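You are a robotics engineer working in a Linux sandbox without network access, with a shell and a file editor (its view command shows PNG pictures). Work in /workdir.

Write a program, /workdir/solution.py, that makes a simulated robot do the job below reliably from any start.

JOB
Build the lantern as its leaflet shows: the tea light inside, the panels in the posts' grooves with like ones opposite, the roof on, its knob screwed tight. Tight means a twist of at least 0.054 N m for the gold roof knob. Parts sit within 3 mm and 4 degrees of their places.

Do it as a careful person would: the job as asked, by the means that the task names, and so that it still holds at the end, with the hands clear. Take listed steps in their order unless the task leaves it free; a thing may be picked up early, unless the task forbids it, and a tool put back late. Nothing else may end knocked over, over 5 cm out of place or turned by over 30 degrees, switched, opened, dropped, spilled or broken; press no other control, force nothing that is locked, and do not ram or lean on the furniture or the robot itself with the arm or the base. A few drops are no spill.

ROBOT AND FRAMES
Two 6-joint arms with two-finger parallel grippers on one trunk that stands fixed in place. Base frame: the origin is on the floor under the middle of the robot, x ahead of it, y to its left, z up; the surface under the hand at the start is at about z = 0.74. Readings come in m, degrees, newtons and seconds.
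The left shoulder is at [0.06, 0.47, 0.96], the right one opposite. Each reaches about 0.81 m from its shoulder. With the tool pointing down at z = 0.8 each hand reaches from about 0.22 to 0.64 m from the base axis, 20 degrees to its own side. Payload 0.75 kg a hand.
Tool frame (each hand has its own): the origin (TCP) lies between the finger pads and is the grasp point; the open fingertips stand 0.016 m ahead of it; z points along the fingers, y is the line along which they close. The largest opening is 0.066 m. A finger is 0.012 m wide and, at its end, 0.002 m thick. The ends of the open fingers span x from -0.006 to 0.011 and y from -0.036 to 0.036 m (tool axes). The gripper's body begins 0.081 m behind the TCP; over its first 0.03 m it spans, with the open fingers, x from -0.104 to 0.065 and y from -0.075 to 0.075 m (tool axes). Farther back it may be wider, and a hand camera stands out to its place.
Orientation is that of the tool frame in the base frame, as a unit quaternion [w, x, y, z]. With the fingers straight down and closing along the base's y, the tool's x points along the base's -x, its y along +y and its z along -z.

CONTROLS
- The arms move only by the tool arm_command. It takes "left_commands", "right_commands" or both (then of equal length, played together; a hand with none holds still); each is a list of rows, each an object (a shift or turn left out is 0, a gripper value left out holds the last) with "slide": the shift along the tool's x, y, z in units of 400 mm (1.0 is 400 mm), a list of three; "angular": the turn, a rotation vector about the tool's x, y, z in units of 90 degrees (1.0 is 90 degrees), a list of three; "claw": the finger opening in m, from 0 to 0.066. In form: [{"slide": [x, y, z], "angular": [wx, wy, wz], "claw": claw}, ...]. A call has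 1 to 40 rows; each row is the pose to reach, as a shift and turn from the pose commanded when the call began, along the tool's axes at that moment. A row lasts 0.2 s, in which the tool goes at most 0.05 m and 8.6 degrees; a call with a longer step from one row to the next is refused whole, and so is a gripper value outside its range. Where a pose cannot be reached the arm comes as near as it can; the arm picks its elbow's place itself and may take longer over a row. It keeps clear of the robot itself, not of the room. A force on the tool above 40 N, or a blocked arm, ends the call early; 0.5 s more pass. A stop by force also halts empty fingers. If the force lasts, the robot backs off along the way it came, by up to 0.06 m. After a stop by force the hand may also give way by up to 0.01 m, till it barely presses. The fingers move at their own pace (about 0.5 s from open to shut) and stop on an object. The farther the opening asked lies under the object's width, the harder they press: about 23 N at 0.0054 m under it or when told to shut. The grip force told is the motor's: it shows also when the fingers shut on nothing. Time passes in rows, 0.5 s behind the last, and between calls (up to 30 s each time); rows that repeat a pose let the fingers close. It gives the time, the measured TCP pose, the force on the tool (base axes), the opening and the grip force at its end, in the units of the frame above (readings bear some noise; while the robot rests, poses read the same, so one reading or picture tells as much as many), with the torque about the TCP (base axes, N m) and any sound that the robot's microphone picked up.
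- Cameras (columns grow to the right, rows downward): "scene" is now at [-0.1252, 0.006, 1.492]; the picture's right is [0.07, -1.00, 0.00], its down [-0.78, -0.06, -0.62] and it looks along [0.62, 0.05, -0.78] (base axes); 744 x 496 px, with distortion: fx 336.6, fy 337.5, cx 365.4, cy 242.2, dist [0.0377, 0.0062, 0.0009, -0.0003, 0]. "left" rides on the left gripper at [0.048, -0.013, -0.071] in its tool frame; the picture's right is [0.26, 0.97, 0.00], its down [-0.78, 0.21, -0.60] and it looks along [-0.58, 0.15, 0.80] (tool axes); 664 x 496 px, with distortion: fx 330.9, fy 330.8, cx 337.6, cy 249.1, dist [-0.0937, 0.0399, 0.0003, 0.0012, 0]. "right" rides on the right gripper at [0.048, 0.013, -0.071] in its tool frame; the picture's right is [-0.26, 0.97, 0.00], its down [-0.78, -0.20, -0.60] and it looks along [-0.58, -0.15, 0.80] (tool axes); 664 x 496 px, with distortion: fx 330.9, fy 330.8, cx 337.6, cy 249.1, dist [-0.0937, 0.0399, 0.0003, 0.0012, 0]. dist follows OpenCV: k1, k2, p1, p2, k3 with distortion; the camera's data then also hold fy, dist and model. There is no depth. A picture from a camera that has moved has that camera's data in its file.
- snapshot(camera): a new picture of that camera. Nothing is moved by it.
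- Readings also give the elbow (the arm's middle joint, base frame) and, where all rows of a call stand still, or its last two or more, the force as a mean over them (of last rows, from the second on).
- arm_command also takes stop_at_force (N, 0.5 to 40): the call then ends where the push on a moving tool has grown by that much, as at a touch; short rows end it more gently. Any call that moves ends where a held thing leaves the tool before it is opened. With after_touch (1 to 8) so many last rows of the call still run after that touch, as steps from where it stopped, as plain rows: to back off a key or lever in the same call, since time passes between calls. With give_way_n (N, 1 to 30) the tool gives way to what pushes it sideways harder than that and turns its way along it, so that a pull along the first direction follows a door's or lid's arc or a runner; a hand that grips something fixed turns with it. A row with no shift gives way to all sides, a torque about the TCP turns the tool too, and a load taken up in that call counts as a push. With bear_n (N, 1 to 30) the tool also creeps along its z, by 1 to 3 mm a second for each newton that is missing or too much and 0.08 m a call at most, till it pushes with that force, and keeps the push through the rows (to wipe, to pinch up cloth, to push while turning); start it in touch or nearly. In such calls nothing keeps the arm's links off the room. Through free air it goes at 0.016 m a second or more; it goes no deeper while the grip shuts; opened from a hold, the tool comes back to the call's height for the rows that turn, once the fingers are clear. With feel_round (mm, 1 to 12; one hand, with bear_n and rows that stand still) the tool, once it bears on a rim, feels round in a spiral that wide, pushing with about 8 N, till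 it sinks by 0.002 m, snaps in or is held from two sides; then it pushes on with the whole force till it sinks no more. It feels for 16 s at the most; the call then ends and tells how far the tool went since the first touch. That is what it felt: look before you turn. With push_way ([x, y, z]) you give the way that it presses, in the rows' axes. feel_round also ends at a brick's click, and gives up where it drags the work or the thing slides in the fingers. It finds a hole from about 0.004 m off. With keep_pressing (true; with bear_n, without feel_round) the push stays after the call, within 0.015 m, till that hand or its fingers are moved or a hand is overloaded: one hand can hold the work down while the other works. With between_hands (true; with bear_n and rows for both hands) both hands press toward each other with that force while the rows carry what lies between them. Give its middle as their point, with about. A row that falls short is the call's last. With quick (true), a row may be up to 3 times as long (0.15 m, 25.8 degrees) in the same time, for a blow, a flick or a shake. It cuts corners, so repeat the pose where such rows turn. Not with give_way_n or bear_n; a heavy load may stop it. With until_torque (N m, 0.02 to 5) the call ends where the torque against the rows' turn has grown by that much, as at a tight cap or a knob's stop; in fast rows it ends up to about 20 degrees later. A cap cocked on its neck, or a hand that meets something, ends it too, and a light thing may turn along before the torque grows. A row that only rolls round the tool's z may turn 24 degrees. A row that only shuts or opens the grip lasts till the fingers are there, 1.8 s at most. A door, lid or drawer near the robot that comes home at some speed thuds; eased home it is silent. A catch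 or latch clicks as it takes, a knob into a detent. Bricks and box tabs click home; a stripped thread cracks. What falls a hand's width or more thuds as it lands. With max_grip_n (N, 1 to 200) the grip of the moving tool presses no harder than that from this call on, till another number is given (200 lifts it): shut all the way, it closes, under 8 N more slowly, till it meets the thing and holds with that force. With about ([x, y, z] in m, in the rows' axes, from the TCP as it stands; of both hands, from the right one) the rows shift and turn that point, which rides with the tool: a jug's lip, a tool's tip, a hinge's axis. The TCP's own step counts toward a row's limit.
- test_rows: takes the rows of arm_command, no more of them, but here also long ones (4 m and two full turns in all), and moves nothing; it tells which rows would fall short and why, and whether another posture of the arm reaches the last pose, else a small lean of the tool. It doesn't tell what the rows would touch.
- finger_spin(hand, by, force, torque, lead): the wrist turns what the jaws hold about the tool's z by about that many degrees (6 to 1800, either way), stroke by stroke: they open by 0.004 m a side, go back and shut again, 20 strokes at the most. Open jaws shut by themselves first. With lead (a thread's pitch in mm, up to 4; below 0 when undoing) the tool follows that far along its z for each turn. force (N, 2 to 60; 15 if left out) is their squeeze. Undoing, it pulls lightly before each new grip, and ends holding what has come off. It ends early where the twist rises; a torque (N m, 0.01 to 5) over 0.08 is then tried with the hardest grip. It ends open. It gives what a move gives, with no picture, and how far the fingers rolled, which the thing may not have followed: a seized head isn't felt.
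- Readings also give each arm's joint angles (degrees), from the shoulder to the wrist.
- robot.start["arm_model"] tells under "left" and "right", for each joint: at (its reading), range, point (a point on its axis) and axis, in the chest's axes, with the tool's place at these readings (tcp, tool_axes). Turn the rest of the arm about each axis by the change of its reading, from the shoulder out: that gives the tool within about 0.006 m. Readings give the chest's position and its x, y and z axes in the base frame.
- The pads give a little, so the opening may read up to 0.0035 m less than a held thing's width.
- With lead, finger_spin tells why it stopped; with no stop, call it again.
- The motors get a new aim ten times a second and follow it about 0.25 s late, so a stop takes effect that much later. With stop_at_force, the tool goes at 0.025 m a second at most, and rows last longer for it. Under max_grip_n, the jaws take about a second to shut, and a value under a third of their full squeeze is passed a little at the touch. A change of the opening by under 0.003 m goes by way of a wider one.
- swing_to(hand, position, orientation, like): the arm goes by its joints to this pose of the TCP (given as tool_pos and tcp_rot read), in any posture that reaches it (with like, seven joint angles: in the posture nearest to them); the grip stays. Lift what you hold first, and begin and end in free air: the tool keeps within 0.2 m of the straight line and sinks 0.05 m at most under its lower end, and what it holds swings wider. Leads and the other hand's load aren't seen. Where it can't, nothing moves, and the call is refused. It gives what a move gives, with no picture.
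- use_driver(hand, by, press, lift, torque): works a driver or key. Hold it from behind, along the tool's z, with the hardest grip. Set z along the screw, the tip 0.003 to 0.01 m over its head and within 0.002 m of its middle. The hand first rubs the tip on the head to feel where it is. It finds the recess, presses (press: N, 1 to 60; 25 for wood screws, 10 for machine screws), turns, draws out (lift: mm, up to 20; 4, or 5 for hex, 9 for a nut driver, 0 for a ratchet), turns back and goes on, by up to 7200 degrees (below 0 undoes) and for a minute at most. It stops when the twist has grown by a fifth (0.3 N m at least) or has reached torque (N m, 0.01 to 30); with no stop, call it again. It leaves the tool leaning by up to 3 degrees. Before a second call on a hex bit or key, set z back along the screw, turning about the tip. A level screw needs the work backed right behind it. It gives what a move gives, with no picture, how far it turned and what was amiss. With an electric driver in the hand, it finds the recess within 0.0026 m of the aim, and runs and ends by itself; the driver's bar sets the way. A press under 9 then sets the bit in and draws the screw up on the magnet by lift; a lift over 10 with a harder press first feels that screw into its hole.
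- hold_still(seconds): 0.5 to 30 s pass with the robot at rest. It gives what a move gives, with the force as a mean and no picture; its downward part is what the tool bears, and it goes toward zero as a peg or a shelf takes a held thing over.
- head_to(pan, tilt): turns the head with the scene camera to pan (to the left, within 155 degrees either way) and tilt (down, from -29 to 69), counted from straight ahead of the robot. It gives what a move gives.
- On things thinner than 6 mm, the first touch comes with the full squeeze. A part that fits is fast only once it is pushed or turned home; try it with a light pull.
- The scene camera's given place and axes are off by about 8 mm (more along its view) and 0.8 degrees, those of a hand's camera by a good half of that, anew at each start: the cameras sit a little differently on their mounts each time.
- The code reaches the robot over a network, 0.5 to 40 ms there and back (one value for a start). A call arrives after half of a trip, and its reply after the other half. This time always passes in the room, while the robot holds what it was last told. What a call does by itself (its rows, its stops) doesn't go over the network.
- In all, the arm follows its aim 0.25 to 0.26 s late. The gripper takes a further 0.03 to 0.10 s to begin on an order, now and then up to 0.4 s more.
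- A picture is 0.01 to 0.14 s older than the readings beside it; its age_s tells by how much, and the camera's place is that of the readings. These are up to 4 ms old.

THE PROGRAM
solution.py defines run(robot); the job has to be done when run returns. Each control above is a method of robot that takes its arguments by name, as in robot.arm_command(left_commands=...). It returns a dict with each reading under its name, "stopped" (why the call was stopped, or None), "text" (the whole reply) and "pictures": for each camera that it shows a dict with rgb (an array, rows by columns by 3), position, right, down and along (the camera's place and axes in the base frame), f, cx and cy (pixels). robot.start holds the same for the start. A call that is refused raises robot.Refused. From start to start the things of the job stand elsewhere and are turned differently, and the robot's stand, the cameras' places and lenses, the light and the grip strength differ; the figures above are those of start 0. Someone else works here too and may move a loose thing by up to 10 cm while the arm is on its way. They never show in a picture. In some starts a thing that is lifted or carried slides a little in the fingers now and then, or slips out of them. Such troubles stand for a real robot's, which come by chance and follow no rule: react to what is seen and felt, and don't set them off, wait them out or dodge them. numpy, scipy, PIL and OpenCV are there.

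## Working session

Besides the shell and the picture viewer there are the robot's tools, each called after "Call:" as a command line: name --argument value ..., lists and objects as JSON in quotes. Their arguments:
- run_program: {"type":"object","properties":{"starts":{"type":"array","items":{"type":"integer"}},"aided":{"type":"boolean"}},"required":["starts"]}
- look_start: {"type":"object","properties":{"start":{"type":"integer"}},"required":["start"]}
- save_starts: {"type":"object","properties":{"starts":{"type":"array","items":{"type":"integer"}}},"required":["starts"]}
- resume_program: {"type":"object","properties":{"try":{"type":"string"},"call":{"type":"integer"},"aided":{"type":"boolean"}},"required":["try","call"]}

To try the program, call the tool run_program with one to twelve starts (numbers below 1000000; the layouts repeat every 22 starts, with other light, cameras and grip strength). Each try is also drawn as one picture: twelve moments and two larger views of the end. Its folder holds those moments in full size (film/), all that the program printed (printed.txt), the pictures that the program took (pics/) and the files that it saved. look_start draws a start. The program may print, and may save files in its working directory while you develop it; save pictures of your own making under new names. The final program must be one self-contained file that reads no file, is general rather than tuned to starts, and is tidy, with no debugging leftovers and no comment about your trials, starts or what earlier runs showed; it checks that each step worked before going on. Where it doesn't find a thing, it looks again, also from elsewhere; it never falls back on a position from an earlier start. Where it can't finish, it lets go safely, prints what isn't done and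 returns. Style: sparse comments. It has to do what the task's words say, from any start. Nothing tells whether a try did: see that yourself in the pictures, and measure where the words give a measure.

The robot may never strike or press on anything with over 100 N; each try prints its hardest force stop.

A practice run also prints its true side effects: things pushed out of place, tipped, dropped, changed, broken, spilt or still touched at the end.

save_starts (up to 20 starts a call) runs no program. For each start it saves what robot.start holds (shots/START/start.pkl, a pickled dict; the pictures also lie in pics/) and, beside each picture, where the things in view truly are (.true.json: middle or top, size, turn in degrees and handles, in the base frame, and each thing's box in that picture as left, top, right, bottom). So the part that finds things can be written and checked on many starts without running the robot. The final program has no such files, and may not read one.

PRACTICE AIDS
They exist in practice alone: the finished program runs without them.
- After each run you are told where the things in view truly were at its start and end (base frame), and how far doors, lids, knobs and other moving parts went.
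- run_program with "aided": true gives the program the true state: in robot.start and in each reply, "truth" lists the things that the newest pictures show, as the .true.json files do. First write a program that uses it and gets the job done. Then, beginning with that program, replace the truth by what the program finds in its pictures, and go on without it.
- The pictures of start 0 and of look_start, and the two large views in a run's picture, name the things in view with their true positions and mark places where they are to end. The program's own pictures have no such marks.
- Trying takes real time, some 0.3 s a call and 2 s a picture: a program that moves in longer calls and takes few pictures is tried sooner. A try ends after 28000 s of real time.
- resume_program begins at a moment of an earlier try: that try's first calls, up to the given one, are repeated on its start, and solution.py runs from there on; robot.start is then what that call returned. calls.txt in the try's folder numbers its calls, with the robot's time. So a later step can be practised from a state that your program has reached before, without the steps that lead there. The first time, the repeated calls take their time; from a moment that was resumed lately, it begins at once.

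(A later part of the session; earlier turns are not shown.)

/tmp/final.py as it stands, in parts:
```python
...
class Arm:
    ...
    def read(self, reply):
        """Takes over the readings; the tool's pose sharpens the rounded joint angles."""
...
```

```bash
cd /workdir/dev; sed -n 268,345p /workdir/runs/041_start112/out.txt | cut -c1-170; echo ......; sed -n 428,520p /workdir/runs/041_start129/out.txt | cut -c1-170
```

```text
width 1.6 [ 0.11 -0.16  0.09 -0.72  0.33 -1.84]
look right miss True
  pic 46
held fit 3.5 [-0.03  0.25 -0.22  0.93  0.09 -0.23] 0.997 107.775
look right miss True
  pic 47
    TRUE panel(-43 -2 z142 y-90 t0) 
held fit 3.5 [ 0.04 -0.12 -0.01 -0.08  0.16 -0.25] 0.973 106.907
refit [ 0.07  0.32 -0.23  0.47 -0.11  0.  ] 0.863 20.721
refit [ 0.02  0.09  0.04  0.03 -0.    0.  ] 0.883 44.872
  hover 0 [-0.41 -0.3   1.59] [ 1. -0.  4.]
  hover 1 [-0.27 -1.33 -0.07] [1. 0. 3.]
  hover 2 [-1.2  -0.03  0.22] [ 1. -1.  3.]
  hover 3 [-1.04 -0.27 -1.1 ] [1. 0. 3.]
  hover 4 [ 0.39 -0.92  0.03] [ 1. -0.  2.]
look right miss True
  pic 48
    TRUE panel(-43 1 z120 y-89 t0) 
held fit 3.5 [ 0.03 -0.04 -0.1  -0.18  0.04 -0.28] 0.975 106.914
refit [ 0.03  0.1  -0.19  0.22 -0.06  0.  ] 0.279 2.622
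refit [ 0.07  0.13  0.02  0.1  -0.01  0.  ] 0.977 41.491
  carry 95.0 [ 0.06  0.15 -0.06 -0.69  0.48 -0.79] [0. 0. 3.] 1.6
  probe [ 0.06  0.15 -0.06 -0.69  0.48 -0.79] 2.4 [0. 0. 3.]
look right miss True
  pic 49
    TRUE post(-43 -42 z5 y179 t1) panel(-43 1 z112 y-91 t0) 
held fit 3.5 [ 0.01  0.04  0.02  0.07  0.01 -0.22] 0.981 101.597
refit [ 0.03  0.1  -0.18  0.21 -0.06  0.  ] 0.257 2.439
refit [-0.14  0.04  0.26  0.11  0.1   0.  ] 0.968 41.713
slip 0.272 [ 0.    0.    0.11 -0.06  0.26  0.  ]
  carry 80.0 [ 0.38 -0.04 -0.05  0.79  2.05  1.98] [1. 0. 3.] 1.6
  carry 60.0 [ 0.4   0.    0.18 -0.27  1.8   1.69] [1. 0. 3.] 1.6
  carry 40.0 [ 0.19 -0.12  0.34 -0.56 -0.03 -0.16] [1. 0. 2.] 1.6
  carry 20.0 [ 0.1  -0.13  0.3   0.33 -0.19 -1.54] [1. 1. 3.] 1.6
  carry 10.0 [ 0.13 -0.12  0.15  0.3  -0.01 -0.19] [ 1. -0.  4.] 1.6
  carry 2.0 [ 0.12  0.    0.38  0.76  0.51 -0.04] [2. 0. 3.] 1.6
  press 3 [0.13 0.14 0.42 0.36 0.36 0.67] [-3. -2.  4.]
look right miss True
  pic 50
    TRUE post(-42 -42 z5 y180 t0) post(-42 43 z5 y90 t0) panel(-43 1 z18 y-90 t0) 
check panel [ 0.24  0.74  0.44 -0.54 -0.13  4.49] 0.939 125.159
TROUBLE the panel is not in its place
look right miss True
  pic 51
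look right miss True
  pic 52
local fit [-2.5  -0.07 21.09  0.1   0.26] 0.977 76.244
local fit [-2.29  0.01 18.8   0.07  0.25] 0.99 74.65
local fit [  99.48 -152.45    3.82    1.05    2.1 ] 0.029 49.525
found panel [-2.29  0.01 18.8   0.07  0.25] 0.99
=== state panel6 call 236 t 374.9
plan right panel 2.178 [100.06 150.18   0.     0.04   1.19] -> [82.39  0.01 18.   -0.    0.  ] lean -20.0 q [19. 25. 97. 26. 54. 95.] [ 0.  0. 76.]
look right miss True
  pic 53
close fit [100.37 149.91   0.01  -0.35   3.03] 1.006 63.098
  hover 0 [2.12 0.48 2.95] [3. 1. 3.]
  hover 1 [-0.69 -0.61  2.85] [3. 0. 3.]
  hover 2 [-0.79 -0.16  0.54] [ 0. -2.  2.]
width 1.3 [-0.25  0.19  0.13  0.11  0.31 -1.45]
look right miss True
  pic 54
held fit 3.5 [ 0.28  0.37 -0.14  0.37 -0.1  -0.02] 0.988 106.406
look right miss True
  pic 55
    TRUE panel(41 1 z146 y-90 t0) 
held fit 3.5 [-0.2  -0.19 -0.18 -0.27  0.53 -0.24] 0.929 108.714
refit [0. 0. 0. 0. 0. 0.] 0.0 0.0
refit [ 0.01 -0.04  0.14 -0.09 -0.02  0.  ] 0.781 25.648
  hover 0 [-0.16  0.69 -1.5 ] [ 1. -0.  3.]
look right miss True
  pic 56
    TRUE panel(41 0 z121 y-90 t0) 
held fit 3.5 [ 0.02  0.07 -0.02 -0.01 -0.09 -0.16] 0.906 108.66
refit [0. 0. 0. 0. 0. 0.] 0.0 0.0
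refit [ 0.02  0.04 -0.07  0.07  0.01  0.  ] 0.904 29.265
  hover 0 [1.62 0.12 0.24] [1. 0. 2.]
  hover 1 [ 0.24 -0.75  2.14] [ 2. -0.  3.]
  hover 2 [ 0.53  0.83 -0.97] [ 2. -0.  2.]
......
  carry 10.0 [-0.07  0.09  0.36  0.    0.83  0.42] [1. 1. 3.] 1.3
  carry 2.0 [ 0.05  0.02  0.28 -0.75  0.06  0.56] [-0.  0.  2.] 1.3
  press 3 [ 0.05  0.08  0.3  -0.66  0.46  0.04] [-3. -2.  6.]
look right miss True
  pic 65
    TRUE post(42 42 z5 y0 t0) panel(-1 42 z18 y-179 t0) 
check panel [-0.11 -0.01  0.11 -0.    0.03  0.05] 0.986 45.0
=== state panel9 call 326 t 470.2
plan right roof 1.932 [-25.04 210.03   0.    72.08   0.  ] -> [ 39.5   -0.43 111.5   -0.06   0.  ] lean 15.0 q [ 35.  11. 105. -10.  52.  46.] [ 0.  0. 45.]
look right miss True
  pic 66
close fit [-24.9  209.93   0.    71.98   0.  ] 0.95 222.5
  hover 0 [-0.6   0.63 -0.59] [0. 0. 3.]
width 29.1 [ 0.08 -0.07  0.11  0.58 -0.65  0.37]
look right miss True
  pic 67
held fit 7 [ 0.27 -0.05  0.39  8.9   0.01 28.1 ] 0.927 206.5
TROUBLE the roof is not seen in the fingers
  HEAR 482.9 stopped in row 1 (right hand): the held thing left the tool; the commanded pose is now the measured one ['stopped in row 1 (right hand): the held thing left 
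TROUBLE a move ended early: stopped in row 1 (right hand): the held thing left the tool; the commanded pose is now the measured one
look right miss True
  pic 68
look right miss True
  pic 69
local fit [-24.31 208.31   0.25  71.35   0.26] 0.975 734.311
local fit [ 40.1   -1.28 112.28   1.3    0.41] 0.023 233.531
local fit [-24.31 208.31   0.24  71.35   0.26] 0.972 734.314
   place roof [-43. 204.] 0.548
   place roof [299.  45.] 0.357
   place roof [299. 276.] 0.155
     fit [-24.27 208.11   0.   -18.67   0.  ] 0.964 741.715
     fit [-23.81 208.32   0.    71.3    0.  ] 0.91 735.946
     fit [-24.26 208.39   0.    71.33   0.  ] 0.964 741.713
found roof [-24.26 208.39   0.    71.33   0.  ] 0.964
plan right roof 1.932 [-24.26 208.39   0.    71.33   0.  ] -> [ 39.5   -0.43 111.5   -0.06   0.  ] lean 15.0 q [ 35.  11. 105. -10.  52.  47.] [ 0.  0. 45.]
look right miss True
  pic 70
close fit [-24.09 208.23   0.    71.63   0.  ] 0.924 221.0
  hover 0 [2.04 1.27 3.2 ] [1. 1. 2.]
  hover 1 [-0.47 -0.56 -0.12] [1. 0. 2.]
width 29.2 [ 0.16 -0.09  0.12  0.14  0.72 -0.08]
look right miss True
  pic 71
held fit 3.5 [ 0.06 -0.23  0.17 -0.06  0.39 -0.01] 0.852 145.5
look right miss True
  pic 72
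    TRUE roof(-1 0 z139 y90 t1) 
held fit 3.5 [-0.61  0.73  0.03  1.23  0.72  2.47] 0.844 138.5
refit [0. 0. 0. 0. 0. 0.] 0.0 0.0
  hover 0 [ 0.43 -0.69 -1.16] [ 0. -1.  2.]
  hover 1 [ 0.99 -0.69  0.12] [1. 0. 2.]
  hover 2 [-0.36 -0.48  0.28] [-0.  0.  2.]
look right miss True
  pic 73
    TRUE roof(0 -1 z119 y90 t0) 
held fit 3.5 [ 0.1  -0.02 -0.1   0.25 -0.41  0.21] 0.882 132.5
refit [0. 0. 0. 0. 0. 0.] 0.0 0.0
  hover 0 [0.45 0.27 0.52] [0. 1. 2.]
  carry 1.5 [ 0.13 -0.14  0.37  0.08  0.44  0.96] [0. 0. 2.] 29.2
  probe [ 0.13 -0.14  0.37  0.08  0.44  0.96] 2.0 [0. 0. 2.]
  press 3 [ 0.04 -0.22  0.75  0.29  0.17  0.03] [-1.  1.  6.]
look right miss True
  pic 74
    TRUE roof(0 -1 z111 y90 t0) 
check roof [-0.07  0.08  0.58 -0.09 -0.06  0.32] 0.972 241.5
=== state roof10 call 370 t 520.7
TROUBLE out of reach knob
aside knob [-90.  60.   0.] [ inf 0.72]
plan right knob 0.72 [   7.   -125.01    0.      0.      0.  ] -> [-90.  60.   0. 180.   0.] lean 10.0 q [ 55.  26. 113. -12.  45. 125.] [ 0.  0. 15.]
look right miss True
  pic 75
close fit [   6.99 -125.23    0.      0.      0.  ] 0.997 92.847
  hover 0 [-0.87 -0.46 -1.01] [ 1. -0.  3.]
width 23.3 [ 0.23 -0.36  0.01  0.43  0.72  0.5 ]
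look right miss True
  pic 76
held fit 3.5 [ 0.84  1.15 -0.16 -0.13 -0.29 -3.69] 0.688 103.055
look right miss True
  pic 77
held fit 3.5 [ 0.18  0.04 -0.13 -0.06 -0.05  0.37] 0.668 112.416
  hover 0 [0.52 0.71 0.62] [0. 0. 3.]
  carry 10.0 [-0.37  0.32  0.4  -1.29 -0.64 -0.87] [-3. -3.  3.] 23.3
  carry 4.0 [ 0.16  0.04  0.51 -0.66  0.8   0.86] [-0.  1.  2.] 23.3
  carry -0.5 [-0.17  0.22  0.61 -1.11 -0.48  2.03] [-5. -4. 12.] 23.3
look right miss True
  pic 78
found knob [-91.33  59.45   0.   180.     0.  ] 0.827
plan right knob 2.18 [-91.33  59.45   0.   180.     0.  ] -> [  39.49   -0.42  170.32 -149.48    0.11] lean 0.0 q [ 31.  16.  90.   1.  74. 156.] [-2.17 -1.25 15.  ]
look right miss True
  pic 79
close fit [-91.2   59.53   0.   180.     0.  ] 0.997 79.229
  hover 0 [-0.56  0.88  0.01] [ 2. -0.  3.]
  hover 1 [-0.31  0.19 -1.12] [1. 1. 3.]
```

```bash
cd /workdir/runs; for r in 039* 040* 041*; do echo "$r $(sed -n '/=== state roof10/,$p' $r/out.txt | grep -E 'held fit|pulled' | awk '/held fit/{gsub(/[\[\]]/," "); printf "%s(%.2f) ", $9, $10} /pulled/{gsub(/[\[\]]/," "); printf "P%.1f ", $5}')"; done
```

```text
039_start67 0.05(0.81) 0.15(0.67) -0.02(0.69) -0.29(0.57) P55.9 
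039_start70 -1.42(0.67) -0.45(0.71) 0.45(0.71) -0.38(0.69) P56.0 
039_start72 -1.92(0.67) -0.66(0.71) 0.78(0.74) -0.55(0.63) P56.2 
039_start76 -0.83(0.80) 0.03(0.76) 0.06(0.80) -0.16(0.73) P56.1 
039_start78 -0.95(0.80) 0.18(0.80) -0.32(0.79) -0.54(0.58) P61.2 0.25(0.82) 0.03(0.80) -0.48(0.59) P64.5 0.17(0.80) 0.(0.80) -0.8(0.58) P64.0 0.06(0.82) 0.1(0.82) -0.37(0.67) P54.2 
039_start80 -0.59(0.66) 0.41(0.63) -0.12(0.67) -0.53(0.58) P56.3 
040_start110 -1.41(0.63) 0.2(0.69) -0.04(0.69) -0.5(0.65) P56.2 
040_start112 
040_start113 0.02(0.69) -0.21(0.73) -0.05(0.73) -0.28(0.62) P55.9 
040_start115 -2.06(0.82) 0.96(0.69) -5.61(0.83) -0.57(0.79) 0.55(0.80) -1.77(0.65) P56.2 
040_start117 -0.88(0.77) -1.36(0.77) 0.85(0.80) -0.03(0.73) P56.3 
040_start118 -0.14(0.71) 0.66(0.68) -0.6(0.74) 0.09(0.67) 0.05(0.69) -0.58(0.62) P56.4 
040_start119 -0.06(0.64) -0.08(0.65) 0.28(0.67) 0.33(0.52) P55.1 
040_start121 0.17(0.77) -0.02(0.68) -0.1(0.74) -0.18(0.67) P56.2 
041_start112 0.03(0.71) 0.34(0.66) -0.11(0.74) -0.32(0.63) P56.2 
041_start123 -0.75(0.76) 0.04(0.78) -0.05(0.78) -0.38(0.55) P56.1 
041_start125 -0.32(0.81) 0.06(0.77) -0.09(0.83) -0.22(0.77) P56.3 
041_start126 1.13(0.73) 0.16(0.73) -0.96(0.80) -0.91(0.70) 0.68(0.67) 0.1(0.63) P56.4 
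041_start127 0.76(0.77) 0.31(0.76) 0.01(0.76) -0.34(0.70) P56.3 
041_start128 -0.02(0.75) -0.06(0.72) 0.19(0.73) -0.24(0.66) P56.2 
041_start129 -3.69(0.69) 0.37(0.67) -3.81(0.71) -0.(0.73) 0.58(0.76) -0.5(0.59) P56.3 
041_start130 0.51(0.70) -0.01(0.79) -0.19(0.78) -0.1(0.66) P56.0 
041_start131 0.(0.77) -0.04(0.69) 0.08(0.72) -0.23(0.73) P56.3 
```

View /workdir/runs/041_start126/film.png

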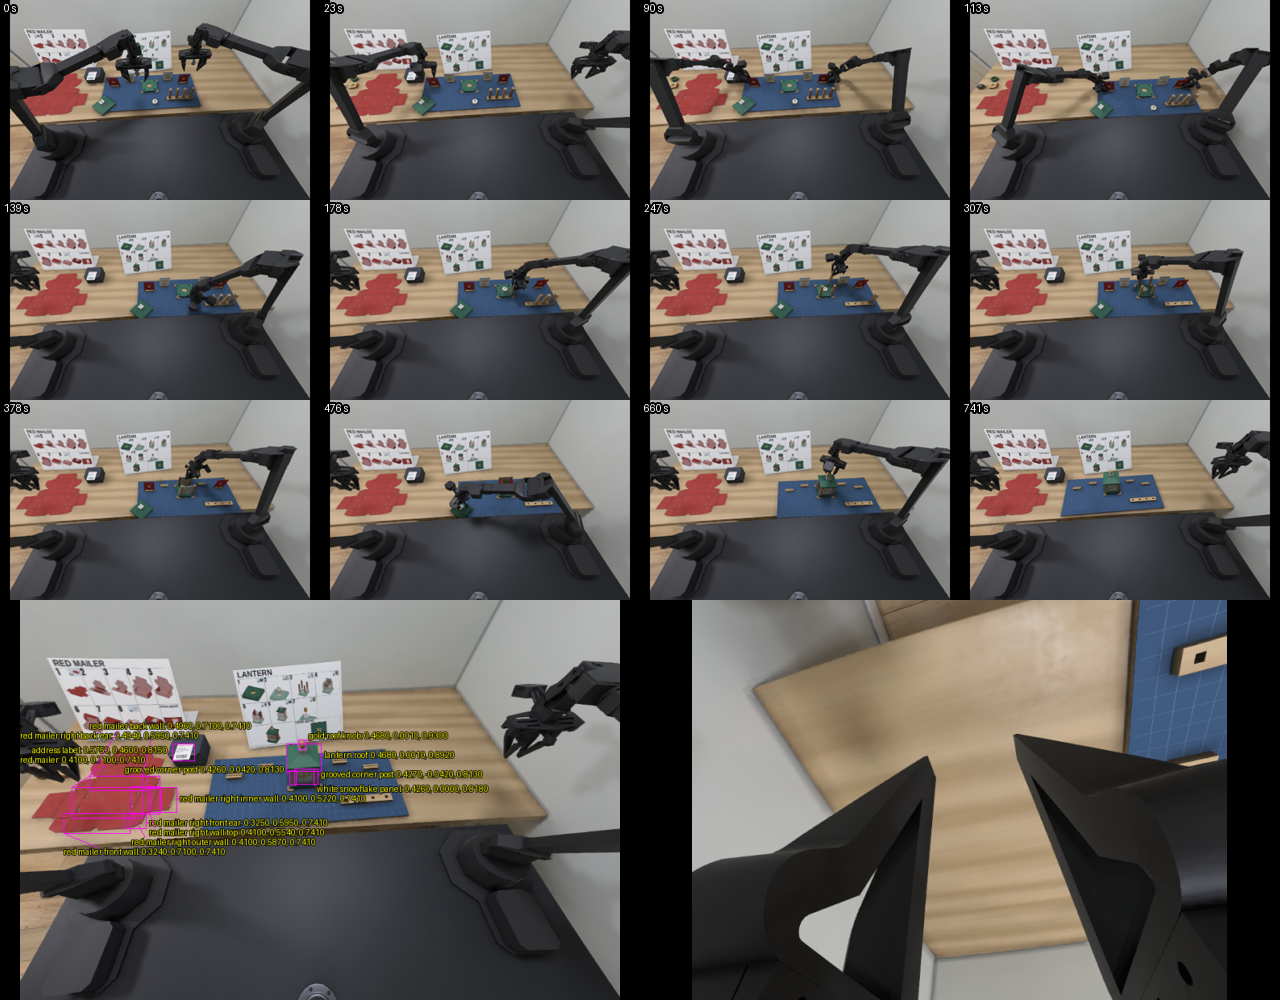

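```bash
ls /workdir/runs/041_start126/ | grep -v pic0 | head -30; ls /workdir/runs/041_start126/film; ls /workdir /workdir/start0 /workdir/start0/pics
```

```text
calls.txt
film
film.png
out.txt
pics
printed.txt
solution.py
state_back.pkl
state_in.pkl
state_knob11.pkl
state_light1.pkl
state_panel6.pkl
state_panel7.pkl
state_panel8.pkl
state_panel9.pkl
state_post2.pkl
state_post3.pkl
state_post4.pkl
state_post5.pkl
state_roof10.pkl
state_survey.pkl
00_0s.png
01_23s.png
02_90s.png
03_113s.png
04_139s.png
05_178s.png
06_247s.png
07_307s.png
08_378s.png
09_476s.png
10_660s.png
11_741s.png
/workdir:
dev
dev_backup_a
pics
runs
shots
solution.py
start0

/workdir/start0:
pics

/workdir/start0/pics:
000_left.json
000_left.png
000_right.json
000_right.png
000_scene.json
000_scene.png
```

```bash
cd /workdir/dev; cp -r /workdir/dev /workdir/dev_backup_b; python3 strip.py /tmp/final.py; wc /tmp/final.py; sed -n 1,250p /tmp/final.py
```

```text
unused attr open 640
1805 lines; longest [132, 133, 135, 135, 136, 136, 137, 140]
 1805 11073 88107 /tmp/final.py
"""Builds the lantern kit. Poses are 4x4 matrices in the frame of the project board's top face."""
import contextlib
import copy
import itertools
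import math

import cv2
import numpy as np
from scipy.spatial import ConvexHull, cKDTree
from scipy.spatial.transform import Rotation

TABLE_HEIGHT = 0.74
BOARD = np.array([0.33, 0.72, 0.012])
GRID = 0.0254
BASE_SIDE, BASE_TOP = 0.116, 0.018
NEST = np.array([0.04, 0.0, 0.0])
UP, LEVEL = np.array([0.0, 0.0, 1.0]), np.eye(3)[:2]
# log(red / green) and log(blue / green) under neutral light, and how far shading spreads them
HUES = {"blue": (-0.31, 0.30, 0.13), "green": (-0.47, -0.11, 0.16), "wood": (0.15, -0.24, 0.11),
        "gold": (0.16, -0.53, 0.15), "white": (0.0, -0.03, 0.08), "red": (0.8, -0.05, 0.3)}


class Trouble(Exception):
    """A step did not work out."""


class OutOfReach(Trouble):
    """No grip of this arm serves."""


# ---------------------------------------------------------------- geometry

def pose(p=(0, 0, 0), R=None):
    T = np.eye(4)
    T[:3, 3] = p
    if R is not None:
        T[:3, :3] = R
    return T


def spin(v):
    return Rotation.from_rotvec(v).as_matrix()


def turn_of(R):
    return Rotation.from_matrix(R).as_rotvec()


def about(axis, degrees):
    """Rotation matrices about a coordinate axis, for one angle or an array of them."""
    a = np.radians(degrees)
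    R = np.zeros(np.shape(a) + (3, 3))
    i, j = (axis + 1) % 3, (axis + 2) % 3
    R[..., axis, axis] = 1
    R[..., i, i] = R[..., j, j] = np.cos(a)
    R[..., j, i] = np.sin(a)
    R[..., i, j] = -np.sin(a)
    return R


def inv(T):
    return np.linalg.inv(T)


def twist(v):
    return pose(v[3:], spin(v[:3]))


def gap(A, B):
    """The turn and shift, in the common frame's axes, that take pose A to pose B."""
    return np.concatenate([turn_of(B[..., :3, :3] @ np.swapaxes(A[..., :3, :3], -1, -2)),
                           B[..., :3, 3] - A[..., :3, 3]], -1)


def nudged(T, v):
    return pose(T[:3, 3] + v[3:], spin(v[:3]) @ T[:3, :3])


def shifted(T, d):
    return pose(T[:3, 3] + d, T[:3, :3])


def moved(T, points):
    return np.asarray(points) @ T[:3, :3].T + T[:3, 3]


def unit(v):
    return v / np.maximum(np.linalg.norm(v, axis=-1, keepdims=True), 1e-12)


def upright(p, yaw=0.0):
    return pose(p, about(2, yaw))


def yaw_of(T):
    return math.degrees(math.atan2(T[1, 0] - T[0, 1], T[0, 0] + T[1, 1]))


def tilt_of(T):
    return math.degrees(math.acos(np.clip(T[2, 2], -1, 1)))


def wrap(a, period=360.0):
    return (a + period / 2) % period - period / 2


def hand_axes(yaw, lean=0.0, roll=0.0):
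    """Fingers down, camera on the side opposite to yaw; lean swings them toward yaw, roll sideways."""
    return about(2, yaw) @ about(0, roll) @ about(1, 180.0 - lean)


# ---------------------------------------------------------------- cameras

class Picture:
    def __init__(self, data, T=None):
        self.rgb = np.ascontiguousarray(data["rgb"][..., :3])
        self.K = np.array([[data["f"], 0, data["cx"]], [0, data.get("fy", data["f"]), data["cy"]], [0, 0, 1.0]])
        self.dist = np.array(data.get("dist", np.zeros(5)), float)
        u, _, vt = np.linalg.svd(np.array([data["right"], data["down"], data["along"]], float).T)
        self.told = pose(data["position"], u @ vt)
        self.T = self.told if T is None else T
        self.soft = cv2.GaussianBlur(self.rgb.astype(np.float32), (0, 0), 0.7)
        r, g, b = np.moveaxis(np.log(self.soft + 6), -1, 0)
        self.hue = np.dstack([r - g, b - g])
        # the board, by far the bluest thing in the room, sets the white balance
        blueness = (b - r) * (g > 3.9)
        level = np.quantile(blueness, 0.995)
        if level > 0.35:
            for _ in range(3):
                board = np.abs(blueness - level) < 0.15
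                level = np.median(blueness[board])
            self.hue += np.float32(HUES["blue"][:2]) - np.median(self.hue[board], 0)
        dark = (self.soft.max(2) < 74) & (np.abs(self.hue).max(2) < 0.17)
        dark = cv2.morphologyEx(dark.astype(np.uint8), cv2.MORPH_OPEN, np.ones((5, 5), np.uint8))
        self.robot = cv2.dilate(dark, np.ones((5, 5), np.uint8)) > 0

    def project(self, points):
        X = (np.asarray(points) - self.T[:3, 3]) @ self.T[:3, :3]
        x, y = np.moveaxis(X[..., :2] / np.maximum(X[..., 2:], 1e-4), -1, 0)
        k1, k2, p1, p2 = self.dist[:4]
        r2 = np.minimum(x * x + y * y, 4.0)
        k = 1 + k1 * r2 + k2 * r2 * r2
        return np.stack([self.K[0, 0] * (x * k + 2 * p1 * x * y + p2 * (r2 + 2 * x * x)) + self.K[0, 2],
                         self.K[1, 1] * (y * k + 2 * p2 * x * y + p1 * (r2 + 2 * y * y)) + self.K[1, 2]], -1)

    def rays(self, uv):
        """Directions in the camera's own axes."""
        uv = np.asarray(uv, float).reshape(-1, 1, 2)
        n = cv2.undistortPointsIter(uv, self.K, self.dist, None, None, (3, 12, 1e-7)).reshape(-1, 2)
        return np.c_[n, np.ones(len(n))]

    def on_level(self, uv, z):
        d = self.rays(uv) @ self.T[:3, :3].T
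        return self.T[:3, 3] + d * ((z - self.T[2, 3]) / np.minimum(d[:, 2:], -1e-3))

    def inside(self, uv, margin=0):
        h, w = self.rgb.shape[:2]
        return (uv[..., 0] >= margin) & (uv[..., 0] <= w - 1 - margin) & \
               (uv[..., 1] >= margin) & (uv[..., 1] <= h - 1 - margin)

    def blue(self):
        r, b = np.moveaxis(self.hue, -1, 0)
        return (b - r > 0.3) & (b > 0.13) & (self.soft[..., 2] > 30)

    def green(self):
        r, b = np.moveaxis(self.hue, -1, 0)
        return (r < -0.24) & (b < -0.03) & (self.soft[..., 1] > 22)


def likeness(hue, like):
    """How nearly these hues are of the given kind, from 0 to 1."""
    like = np.asarray(like)
    return 1 / (1 + (((hue - like[..., :2]) ** 2).sum(-1) / like[..., 2] ** 2 / 2) ** 2)


def sample(image, uv):
    uv = uv.astype(np.float32)
    return cv2.remap(image, uv[..., 0], uv[..., 1], cv2.INTER_LINEAR, borderMode=cv2.BORDER_REPLICATE)


def pixels(mask, step=1):
    v, u = np.nonzero(mask[::step, ::step])
    return np.c_[u, v] * float(step)


def grid_marks(pic):
    """Points on the board's printed lines, with the lines' normals in the picture."""
    m = cv2.morphologyEx(pic.blue().astype(np.uint8), cv2.MORPH_CLOSE, np.ones((5, 5), np.uint8))
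    m = cv2.erode(m, np.ones((7, 7), np.uint8), borderValue=0) > 0
    g = cv2.GaussianBlur(np.log(pic.rgb[..., :2].astype(np.float32).sum(2) + 10), (0, 0), 1.2)
    gy, gx = np.gradient(g)
    gxy, gxx = np.gradient(gx)
    gyy = np.gradient(gy, axis=0)
    jxx, jyy, jxy = (cv2.GaussianBlur(v * m, (0, 0), 3.0) for v in (gx * gx, gy * gy, gx * gy))
    angle = 0.5 * np.arctan2(2 * jxy[m], (jxx - jyy)[m])
    straight = np.hypot(2 * jxy[m], (jxx - jyy)[m]) > 0.55 * (jxx + jyy)[m]
    n = np.c_[np.cos(angle), np.sin(angle)]
    bend = gxx[m] * n[:, 0] ** 2 + 2 * gxy[m] * n[:, 0] * n[:, 1] + gyy[m] * n[:, 1] ** 2
    off = n * (-(gx[m] * n[:, 0] + gy[m] * n[:, 1]) / np.minimum(bend, -1e-6))[:, None]
    ok = straight & (bend < -0.007) & (np.abs(off).max(1, initial=0) < 0.55)
    return (pixels(m) + off)[ok], n[ok]


def locate_by_grid(pic, sure):
    """The camera's pose from the board's grid, in the cell nearest to pic.T, and its information matrix."""
    uv, n = grid_marks(pic)
    if len(uv) < 150:
        return None
    ray, beside = pic.rays(uv), pic.rays(uv + n)
    plane = unit(np.cross(ray, pic.rays(uv + n[:, ::-1] * [-1, 1])))
    R, t = pic.T[:3, :3], pic.T[:3, 3]
    keep = unit(ray @ R.T)[:, 2] < -0.25
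    ray, beside, plane = ray[keep], beside[keep], plane[keep]
    for scale in (0.12, 0.08, 0.05, 0.03, 0.02, 0.02, None)[6 if sure else 0:]:
        M = plane @ R.T
        along = np.abs(M[:, :2]).argmin(1)
        r = M[np.arange(len(M)), along]
        if scale:
            J = np.cross(M, np.eye(3)[along])
            Jw = J.T / (1 + (r / scale) ** 2) ** 2
            R = spin(-np.linalg.solve(Jw @ J + 0.05 * np.eye(3), Jw @ r)) @ R
    keep = np.abs(r) < 0.1
    ray, beside, k = ray[keep], beside[keep], 1 - along[keep]
    if len(k) < 120:
        return None
    i = np.arange(len(k))

    def level(rays):
        d = rays @ R.T
        return d[:, :2] / -d[:, 2:]

    far = np.linalg.norm(level(ray) - 0.6 * np.median(level(ray), 0), axis=1)
    rank = far.argsort().argsort() / len(far)
    heights = t[2] + np.arange(-1, 1.01, 0.025) * (0.008 if sure else 0.04)
    waves = np.exp(2j * np.pi / GRID * np.outer(heights, level(ray)[i, k]) - (far / np.quantile(far, 0.45)) ** 2)
    waves = np.c_[waves[:, k == 0].sum(1), waves[:, k == 1].sum(1)]
    best = np.abs(waves).sum(1).argmax()
    t = np.r_[-np.angle(waves[best]) / 2 / np.pi * GRID, heights[best]]
    for share, scale in ((.25, 4), (.25, 2), (.4, 2), (.6, 2), (.8, 1.5), (1, 1.5), (1, 1), (1, .6), (1, .5), (1, .5)):
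        d, u = ray @ R.T, level(ray)[i, k]
        per_metre = 1 / (t[2] * np.abs(level(beside)[i, k] - u))
        r = wrap(t[k] + t[2] * u, GRID) * per_metre
        slope = np.c_[np.eye(2)[k], u]
        J = np.c_[np.cross(d, slope) * (t[2] / -d[:, 2:]), slope] * per_metre[:, None]
        Jw = J.T * (rank <= share) / (1 + (r / scale) ** 2) ** 2
        step = -np.linalg.solve(Jw @ J + np.diag([1e3] * 3 + [1e4] * 3), Jw @ r)
        R, t = spin(step[:3]) @ R, t + step[3:]
    good = np.abs(r) < 1
    if good.mean() < 0.8 or min((good & (k == 0)).sum(), (good & (k == 1)).sum()) < 30:
        return None
```

```bash
sed -n 250,462p /tmp/final.py
```

```text
        return None
    t[:2] = pic.T[:2, 3] + wrap(t[:2] - pic.T[:2, 3], GRID)
    return pose(t, R), Jw @ J


def settle_cell(pic):
    """Shifts pic.T by whole grid cells until the board's outline and the green base lie where they belong."""
    blue, green = pic.on_level(pixels(pic.blue(), 3), 0)[:, :2], pixels(pic.green(), 3)
    if len(green) < 100:
        return False
    green = pic.on_level(green, BASE_TOP)[:, :2]
    cells = np.array(list(itertools.product(range(-2, 3), repeat=2))) * GRID

    def on_base(xy):
        return (np.abs(xy - NEST[:2]).max(1) < BASE_SIDE / 2).sum()

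    scores = np.array([on_base(green + c) - on_base(blue + c)
                       - (np.abs(blue + c) > BOARD[:2] / 2 + 0.003).any(1).sum() for c in cells])
    pic.T = shifted(pic.T, np.r_[cells[scores.argmax()], 0])
    return scores.max() > 100


# ---------------------------------------------------------------- arms

UPPER_ARM, FOREARM, HAND = np.array([0.05955, 0, 0.3]), 0.3, 0.19974
LIMITS = np.array([[-170, 170], [-100, 68], [10, 172], [-170, 170], [-100, 121], [-171, 171]], float)
SAG = np.array([0, 0.186, 0.073, 0.45, 0.1, 0])
COMPLIANCE = np.array([0.33, 0.19, 0.2, 0.8, 0.28, 2.0])
BAND = np.array([0.19, 0.7, 0.45, 0.25, 0.28, 0.33])
BAND_PER_LOAD = np.array([0, 0.065, 0, 0, 0, 0])
# base turn and shift, joint offsets, camera mount turn and shift, flex of shoulder and elbow, the board's last slide
CAL_SPREAD = np.r_[[0.015] * 6, 1.5, 1.0, 1.0, 3.0, 2.0, 3.0, [0.007] * 3, [0.004] * 3, 0.05, 0.15,
                   0.006, 0.006, 0.02, 0.01, 0.01, 0.0015]


class Arm:
    def __init__(self, name, start):
        self.name = name
        self.sign = -1.0 if name == "left" else 1.0
        model, chest = start["arm_model"][name], np.array(start["chest position"])
        self.shoulder = chest + model["point"][1]
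        tool = pose(chest + model["tcp"], np.array(model["tool_axes"]).T)
        mount = inv(tool) @ Picture(start["pictures"][name]).told
        self.told_mount = pose(mount[:3, 3], Rotation.from_matrix(mount[:3, :3]).as_matrix())
        self.told_stand = np.eye(4)
        self.cal = np.zeros(len(CAL_SPREAD))
        self.sights = []
        self.read(start)
        self.aim = self.relax()
        self.trim = np.zeros((3, 6))

    def chain(self, q):
        """Elbow, wrist, tool pose and joint axes as the motors tell them, in the robot's frame."""
        s = self.sign
        R0 = about(2, s * q[..., 0])
        R1 = R0 @ about(1, q[..., 1])
        R2 = R1 @ about(1, q[..., 2])
        R3 = R2 @ about(2, s * q[..., 3])
        R = R3 @ about(1, q[..., 4]) @ about(2, s * q[..., 5])
        elbow = self.shoulder + R1 @ UPPER_ARM
        wrist = elbow + R2[..., 2] * FOREARM
        T = np.zeros(q.shape[:-1] + (4, 4))
        T[..., :3, :3], T[..., :3, 3], T[..., 3, 3] = R, wrist + R[..., 2] * HAND, 1
        return elbow, wrist, T, (s * R0[..., 2], R0[..., 1], R0[..., 1], s * R2[..., 2], R3[..., 1], s * R[..., 2])

    def loads(self, q):
        elbow, wrist, T, axes = self.chain(q)
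        hand = 0.9 * 0.095 * T[..., :3, 2]
        fore = hand + (0.9 + 0.75 * 0.55) * (wrist - elbow)
        whole = fore + (0.9 + 0.75 + 0.8 * 0.68) * (elbow - self.shoulder)
        return np.stack([(a * np.cross(m, -9.81 * UP)).sum(-1)
                         for a, m in zip(axes, (whole, whole, fore, hand, hand, hand))], -1)

    def sag(self, q):
        return SAG * self.loads(q)

    def band(self, q):
        return BAND + BAND_PER_LOAD * np.abs(self.loads(q))

    def give(self, q, force):
        """How far the joints yield when the tool pushes with this force."""
        elbow, wrist, T, axes = self.chain(q)
        force = force @ self.stand()[:3, :3]
        return COMPLIANCE * np.stack([(a * np.cross(T[..., :3, 3] - p, force)).sum(-1) for a, p in
                                      zip(axes, (self.shoulder, self.shoulder, elbow, wrist, wrist, wrist))], -1)

    def read(self, reply):
        """Takes over the readings; the tool's pose sharpens the rounded joint angles."""
        told = np.array(reply[self.name + "_joint angles"], float)[[0, 1, 3, 4, 5, 6]]
        w, x, y, z = reply[self.name + "_tcp_rot"]
        T = pose(reply[self.name + "_tool_pos"], Rotation.from_quat([x, y, z, w]).as_matrix())
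        near = self.chain(told + np.vstack([np.zeros(6), 0.01 * np.eye(6)]))[2]
        weight = 1 / np.array([6e-4] * 3 + [5e-5] * 3)
        J = (gap(near[0], near[1:]) / 0.01 * weight).T
        self.q = told + np.linalg.solve(J.T @ J + np.eye(6) / 0.03 ** 2, J.T @ (gap(near[0], T) * weight))
        self.width = reply[self.name + "_gripper_width"]
        self.force = np.array(reply[self.name + "_ft_force"], float)

    def stand(self, cal=None):
        cal = self.cal if cal is None else cal
        return self.told_stand @ pose(self.shoulder) @ twist(cal[:6]) @ pose(-self.shoulder)

    def mount(self, cal=None):
        return self.told_mount @ twist((self.cal if cal is None else cal)[12:18])

    def slack(self, q, cal):
        return cal[6:12] + np.r_[0, cal[18:20], 0, 0, 0] * (self.loads(q) - [0, 7, 3.7, 0, 0, 0])

    def tool(self, q=None, cal=None):
        """Where the tool truly is at these readings."""
        q, cal = self.q if q is None else q, self.cal if cal is None else cal
        return self.stand(cal) @ self.chain(q + self.slack(q, cal))[2]

    def camera(self, q=None):
        return self.tool(q) @ self.mount()

    def solve(self, T):
        """Readings that put the tool at these poses, and by how many degrees they keep within the limits."""
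        T = inv(self.stand()) @ T
        w = T[..., :3, 3] - T[..., :3, 2] * HAND - self.shoulder
        upper, crook = np.linalg.norm(UPPER_ARM), math.atan2(UPPER_ARM[0], UPPER_ARM[2])
        cos = ((w * w).sum(-1) - upper ** 2 - FOREARM ** 2) / (2 * upper * FOREARM)
        bend = np.arccos(np.clip(cos, -1, 0.985))
        waist = np.degrees(np.arctan2(w[..., 1], w[..., 0]))
        lift = np.degrees(np.arctan2(np.hypot(w[..., 0], w[..., 1]), w[..., 2]) - crook
                          - np.arctan2(FOREARM * np.sin(bend), upper + FOREARM * np.cos(bend)))
        elbow = np.degrees(bend + crook)
        M = np.swapaxes(about(2, waist) @ about(1, lift + elbow), -1, -2) @ T[..., :3, :3]
        q = np.stack([self.sign * waist, lift, elbow, self.sign * np.degrees(np.arctan2(M[..., 1, 2], M[..., 0, 2])),
                      np.degrees(np.arccos(np.clip(M[..., 2, 2], -1, 1))),
                      self.sign * np.degrees(np.arctan2(M[..., 2, 1], -M[..., 2, 0]))], -1)
        q = q - self.slack(q - self.cal[6:12], self.cal)
        q[..., 5] = wrap(q[..., 5])
        room = np.minimum(q - LIMITS[:, 0], LIMITS[:, 1] - q).min(-1)
        return q, np.minimum(np.minimum(room, q[..., 4] - 12), 300 * (0.985 - cos))

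    def learn(self, T, information):
        """Refits the arm's errors to all camera poses seen so far, trusting the newest most."""
        self.sights = self.sights[:8] + self.sights[8:][-40:] + [(self.q, T, np.linalg.inv(information) * 4, False)]
        q, seen, spread, earlier = (np.array(v) for v in zip(*self.sights))
        floor = np.tile([0.0015] * 3 + [0.0005] * 3, (len(q), 1))
        floor[-1] /= 12
        white = np.linalg.inv(np.linalg.cholesky(spread + floor[:, :, None] ** 2 * np.eye(6)))

        def misfit(cal):
            now = np.where(earlier[:, None, None], twist(cal[20:]) @ seen, seen)
            return (white @ gap(self.tool(q, cal) @ self.mount(cal), now)[..., None]).ravel()

        for _ in range(3 if (~earlier).sum() < 6 else 1):
            r = misfit(self.cal)
            J = np.array([misfit(self.cal + d) - r for d in np.diag(CAL_SPREAD * 1e-3)]).T * 1e3
            self.cal = self.cal - CAL_SPREAD * np.linalg.solve(J.T @ J + np.eye(len(CAL_SPREAD)),
                                                               J.T @ r + self.cal / CAL_SPREAD)

    def rebase(self, M):
        """Carries the calibration over to a board that has moved by M."""
        last = twist(self.cal[20:])
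        self.sights = [(q, inv(M) @ (last @ T if earlier else T), spread, True) for q, T, spread, earlier in self.sights]
        self.told_stand = inv(M) @ self.told_stand
        self.cal[20:] = 0

    def aims_for(self, path, start=None, push=(0, 0, 0)):
        """Motor aims that make the soft, sticky joints follow this path of readings while the push changes to this one."""
        anchor, aims = self.q if start is None else start, []
        lead = self.aim - anchor + self.sag(anchor) - self.give(anchor, self.push)
        pushes = np.linspace(self.push, push, len(path) + 1)[1:]
        self.push = pushes[-1]
        idle = np.abs(path - anchor).max(0) < 0.11
        path, lead = np.where(idle, anchor, path), np.where(idle, self.trim[1:].mean(0), lead)
        self.way = self.way * ~idle
        for q, sag, band in zip(path, self.sag(path), self.band(path)):
            going = np.abs(q - anchor) > 0.04
            way = np.where(going, np.sign(q - anchor), self.way)
            usual = way * band + self.trim[way.astype(int), range(6)]
            keeps = (way == self.way) & (np.abs(lead - usual) < 0.35 * band)
            lead = np.where(going & ~keeps, usual, lead)
            anchor, self.way = np.where(going, q, anchor), way
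            aims.append(q - sag + lead)
        return np.array(aims) + self.give(path, pushes)

    def relax(self):
        """The aim at which the arm stays where it is and pushes on nothing."""
        self.way, self.push = np.zeros(6), np.zeros(3)
        return self.q - self.sag(self.q)

    def adapt(self, gains):
        """Learns from a free move how far each joint trails its aim."""
        excess = self.aim - self.q + self.sag(self.q) - self.way * self.band(self.q)
        index = self.way.astype(int), range(6)
        self.trim[index] += gains * np.clip(excess - self.trim[index], -0.7, 0.7)

    def rows(self, aims, claw=None):
        T = inv(self.chain(self.aim)[2]) @ self.chain(np.asarray(aims))[2]
        rows = [{"slide": (t[:3, 3] / 0.4).round(8).tolist(), "angular": (turn_of(t[:3, :3]) / (math.pi / 2)).round(8).tolist()}
                for t in T]
        return rows if claw is None else [dict(row, claw=float(claw)) for row in rows]

    def spaced(self, aims):
        """The same aims with more put in wherever a step is too long for one row."""
        out, last = [], self.aim
        for aim in aims:
            n = 1
            while True:
                part = last + np.outer(np.arange(n + 1) / n, aim - last)
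                T = self.chain(part)[2]
                step = gap(T[:-1], T[1:])
                if np.linalg.norm(step[:, 3:], axis=1).max() < 0.048 and np.linalg.norm(step[:, :3], axis=1).max() < 0.145:
                    break
                n += 1
            out.extend(part[1:])
            last = aim
        return np.array(out)
```

```bash
cd /workdir/dev; sed -n '/^# -* moving and looking/,$p' /tmp/final.py | grep -n -E "note|keep\(|hear|mark\(|truth|pickle|  pass" ; cp /tmp/final.py /workdir/solution.py; python3 -c "
import ast;ast.parse(open('/workdir/solution.py').read())"; grep -n "^import\|^from\|open(" /workdir/solution.py
```

```text
2:import contextlib
3:import copy
4:import itertools
5:import math
7:import cv2
8:import numpy as np
9:from scipy.spatial import ConvexHull, cKDTree
10:from scipy.spatial.transform import Rotation
```

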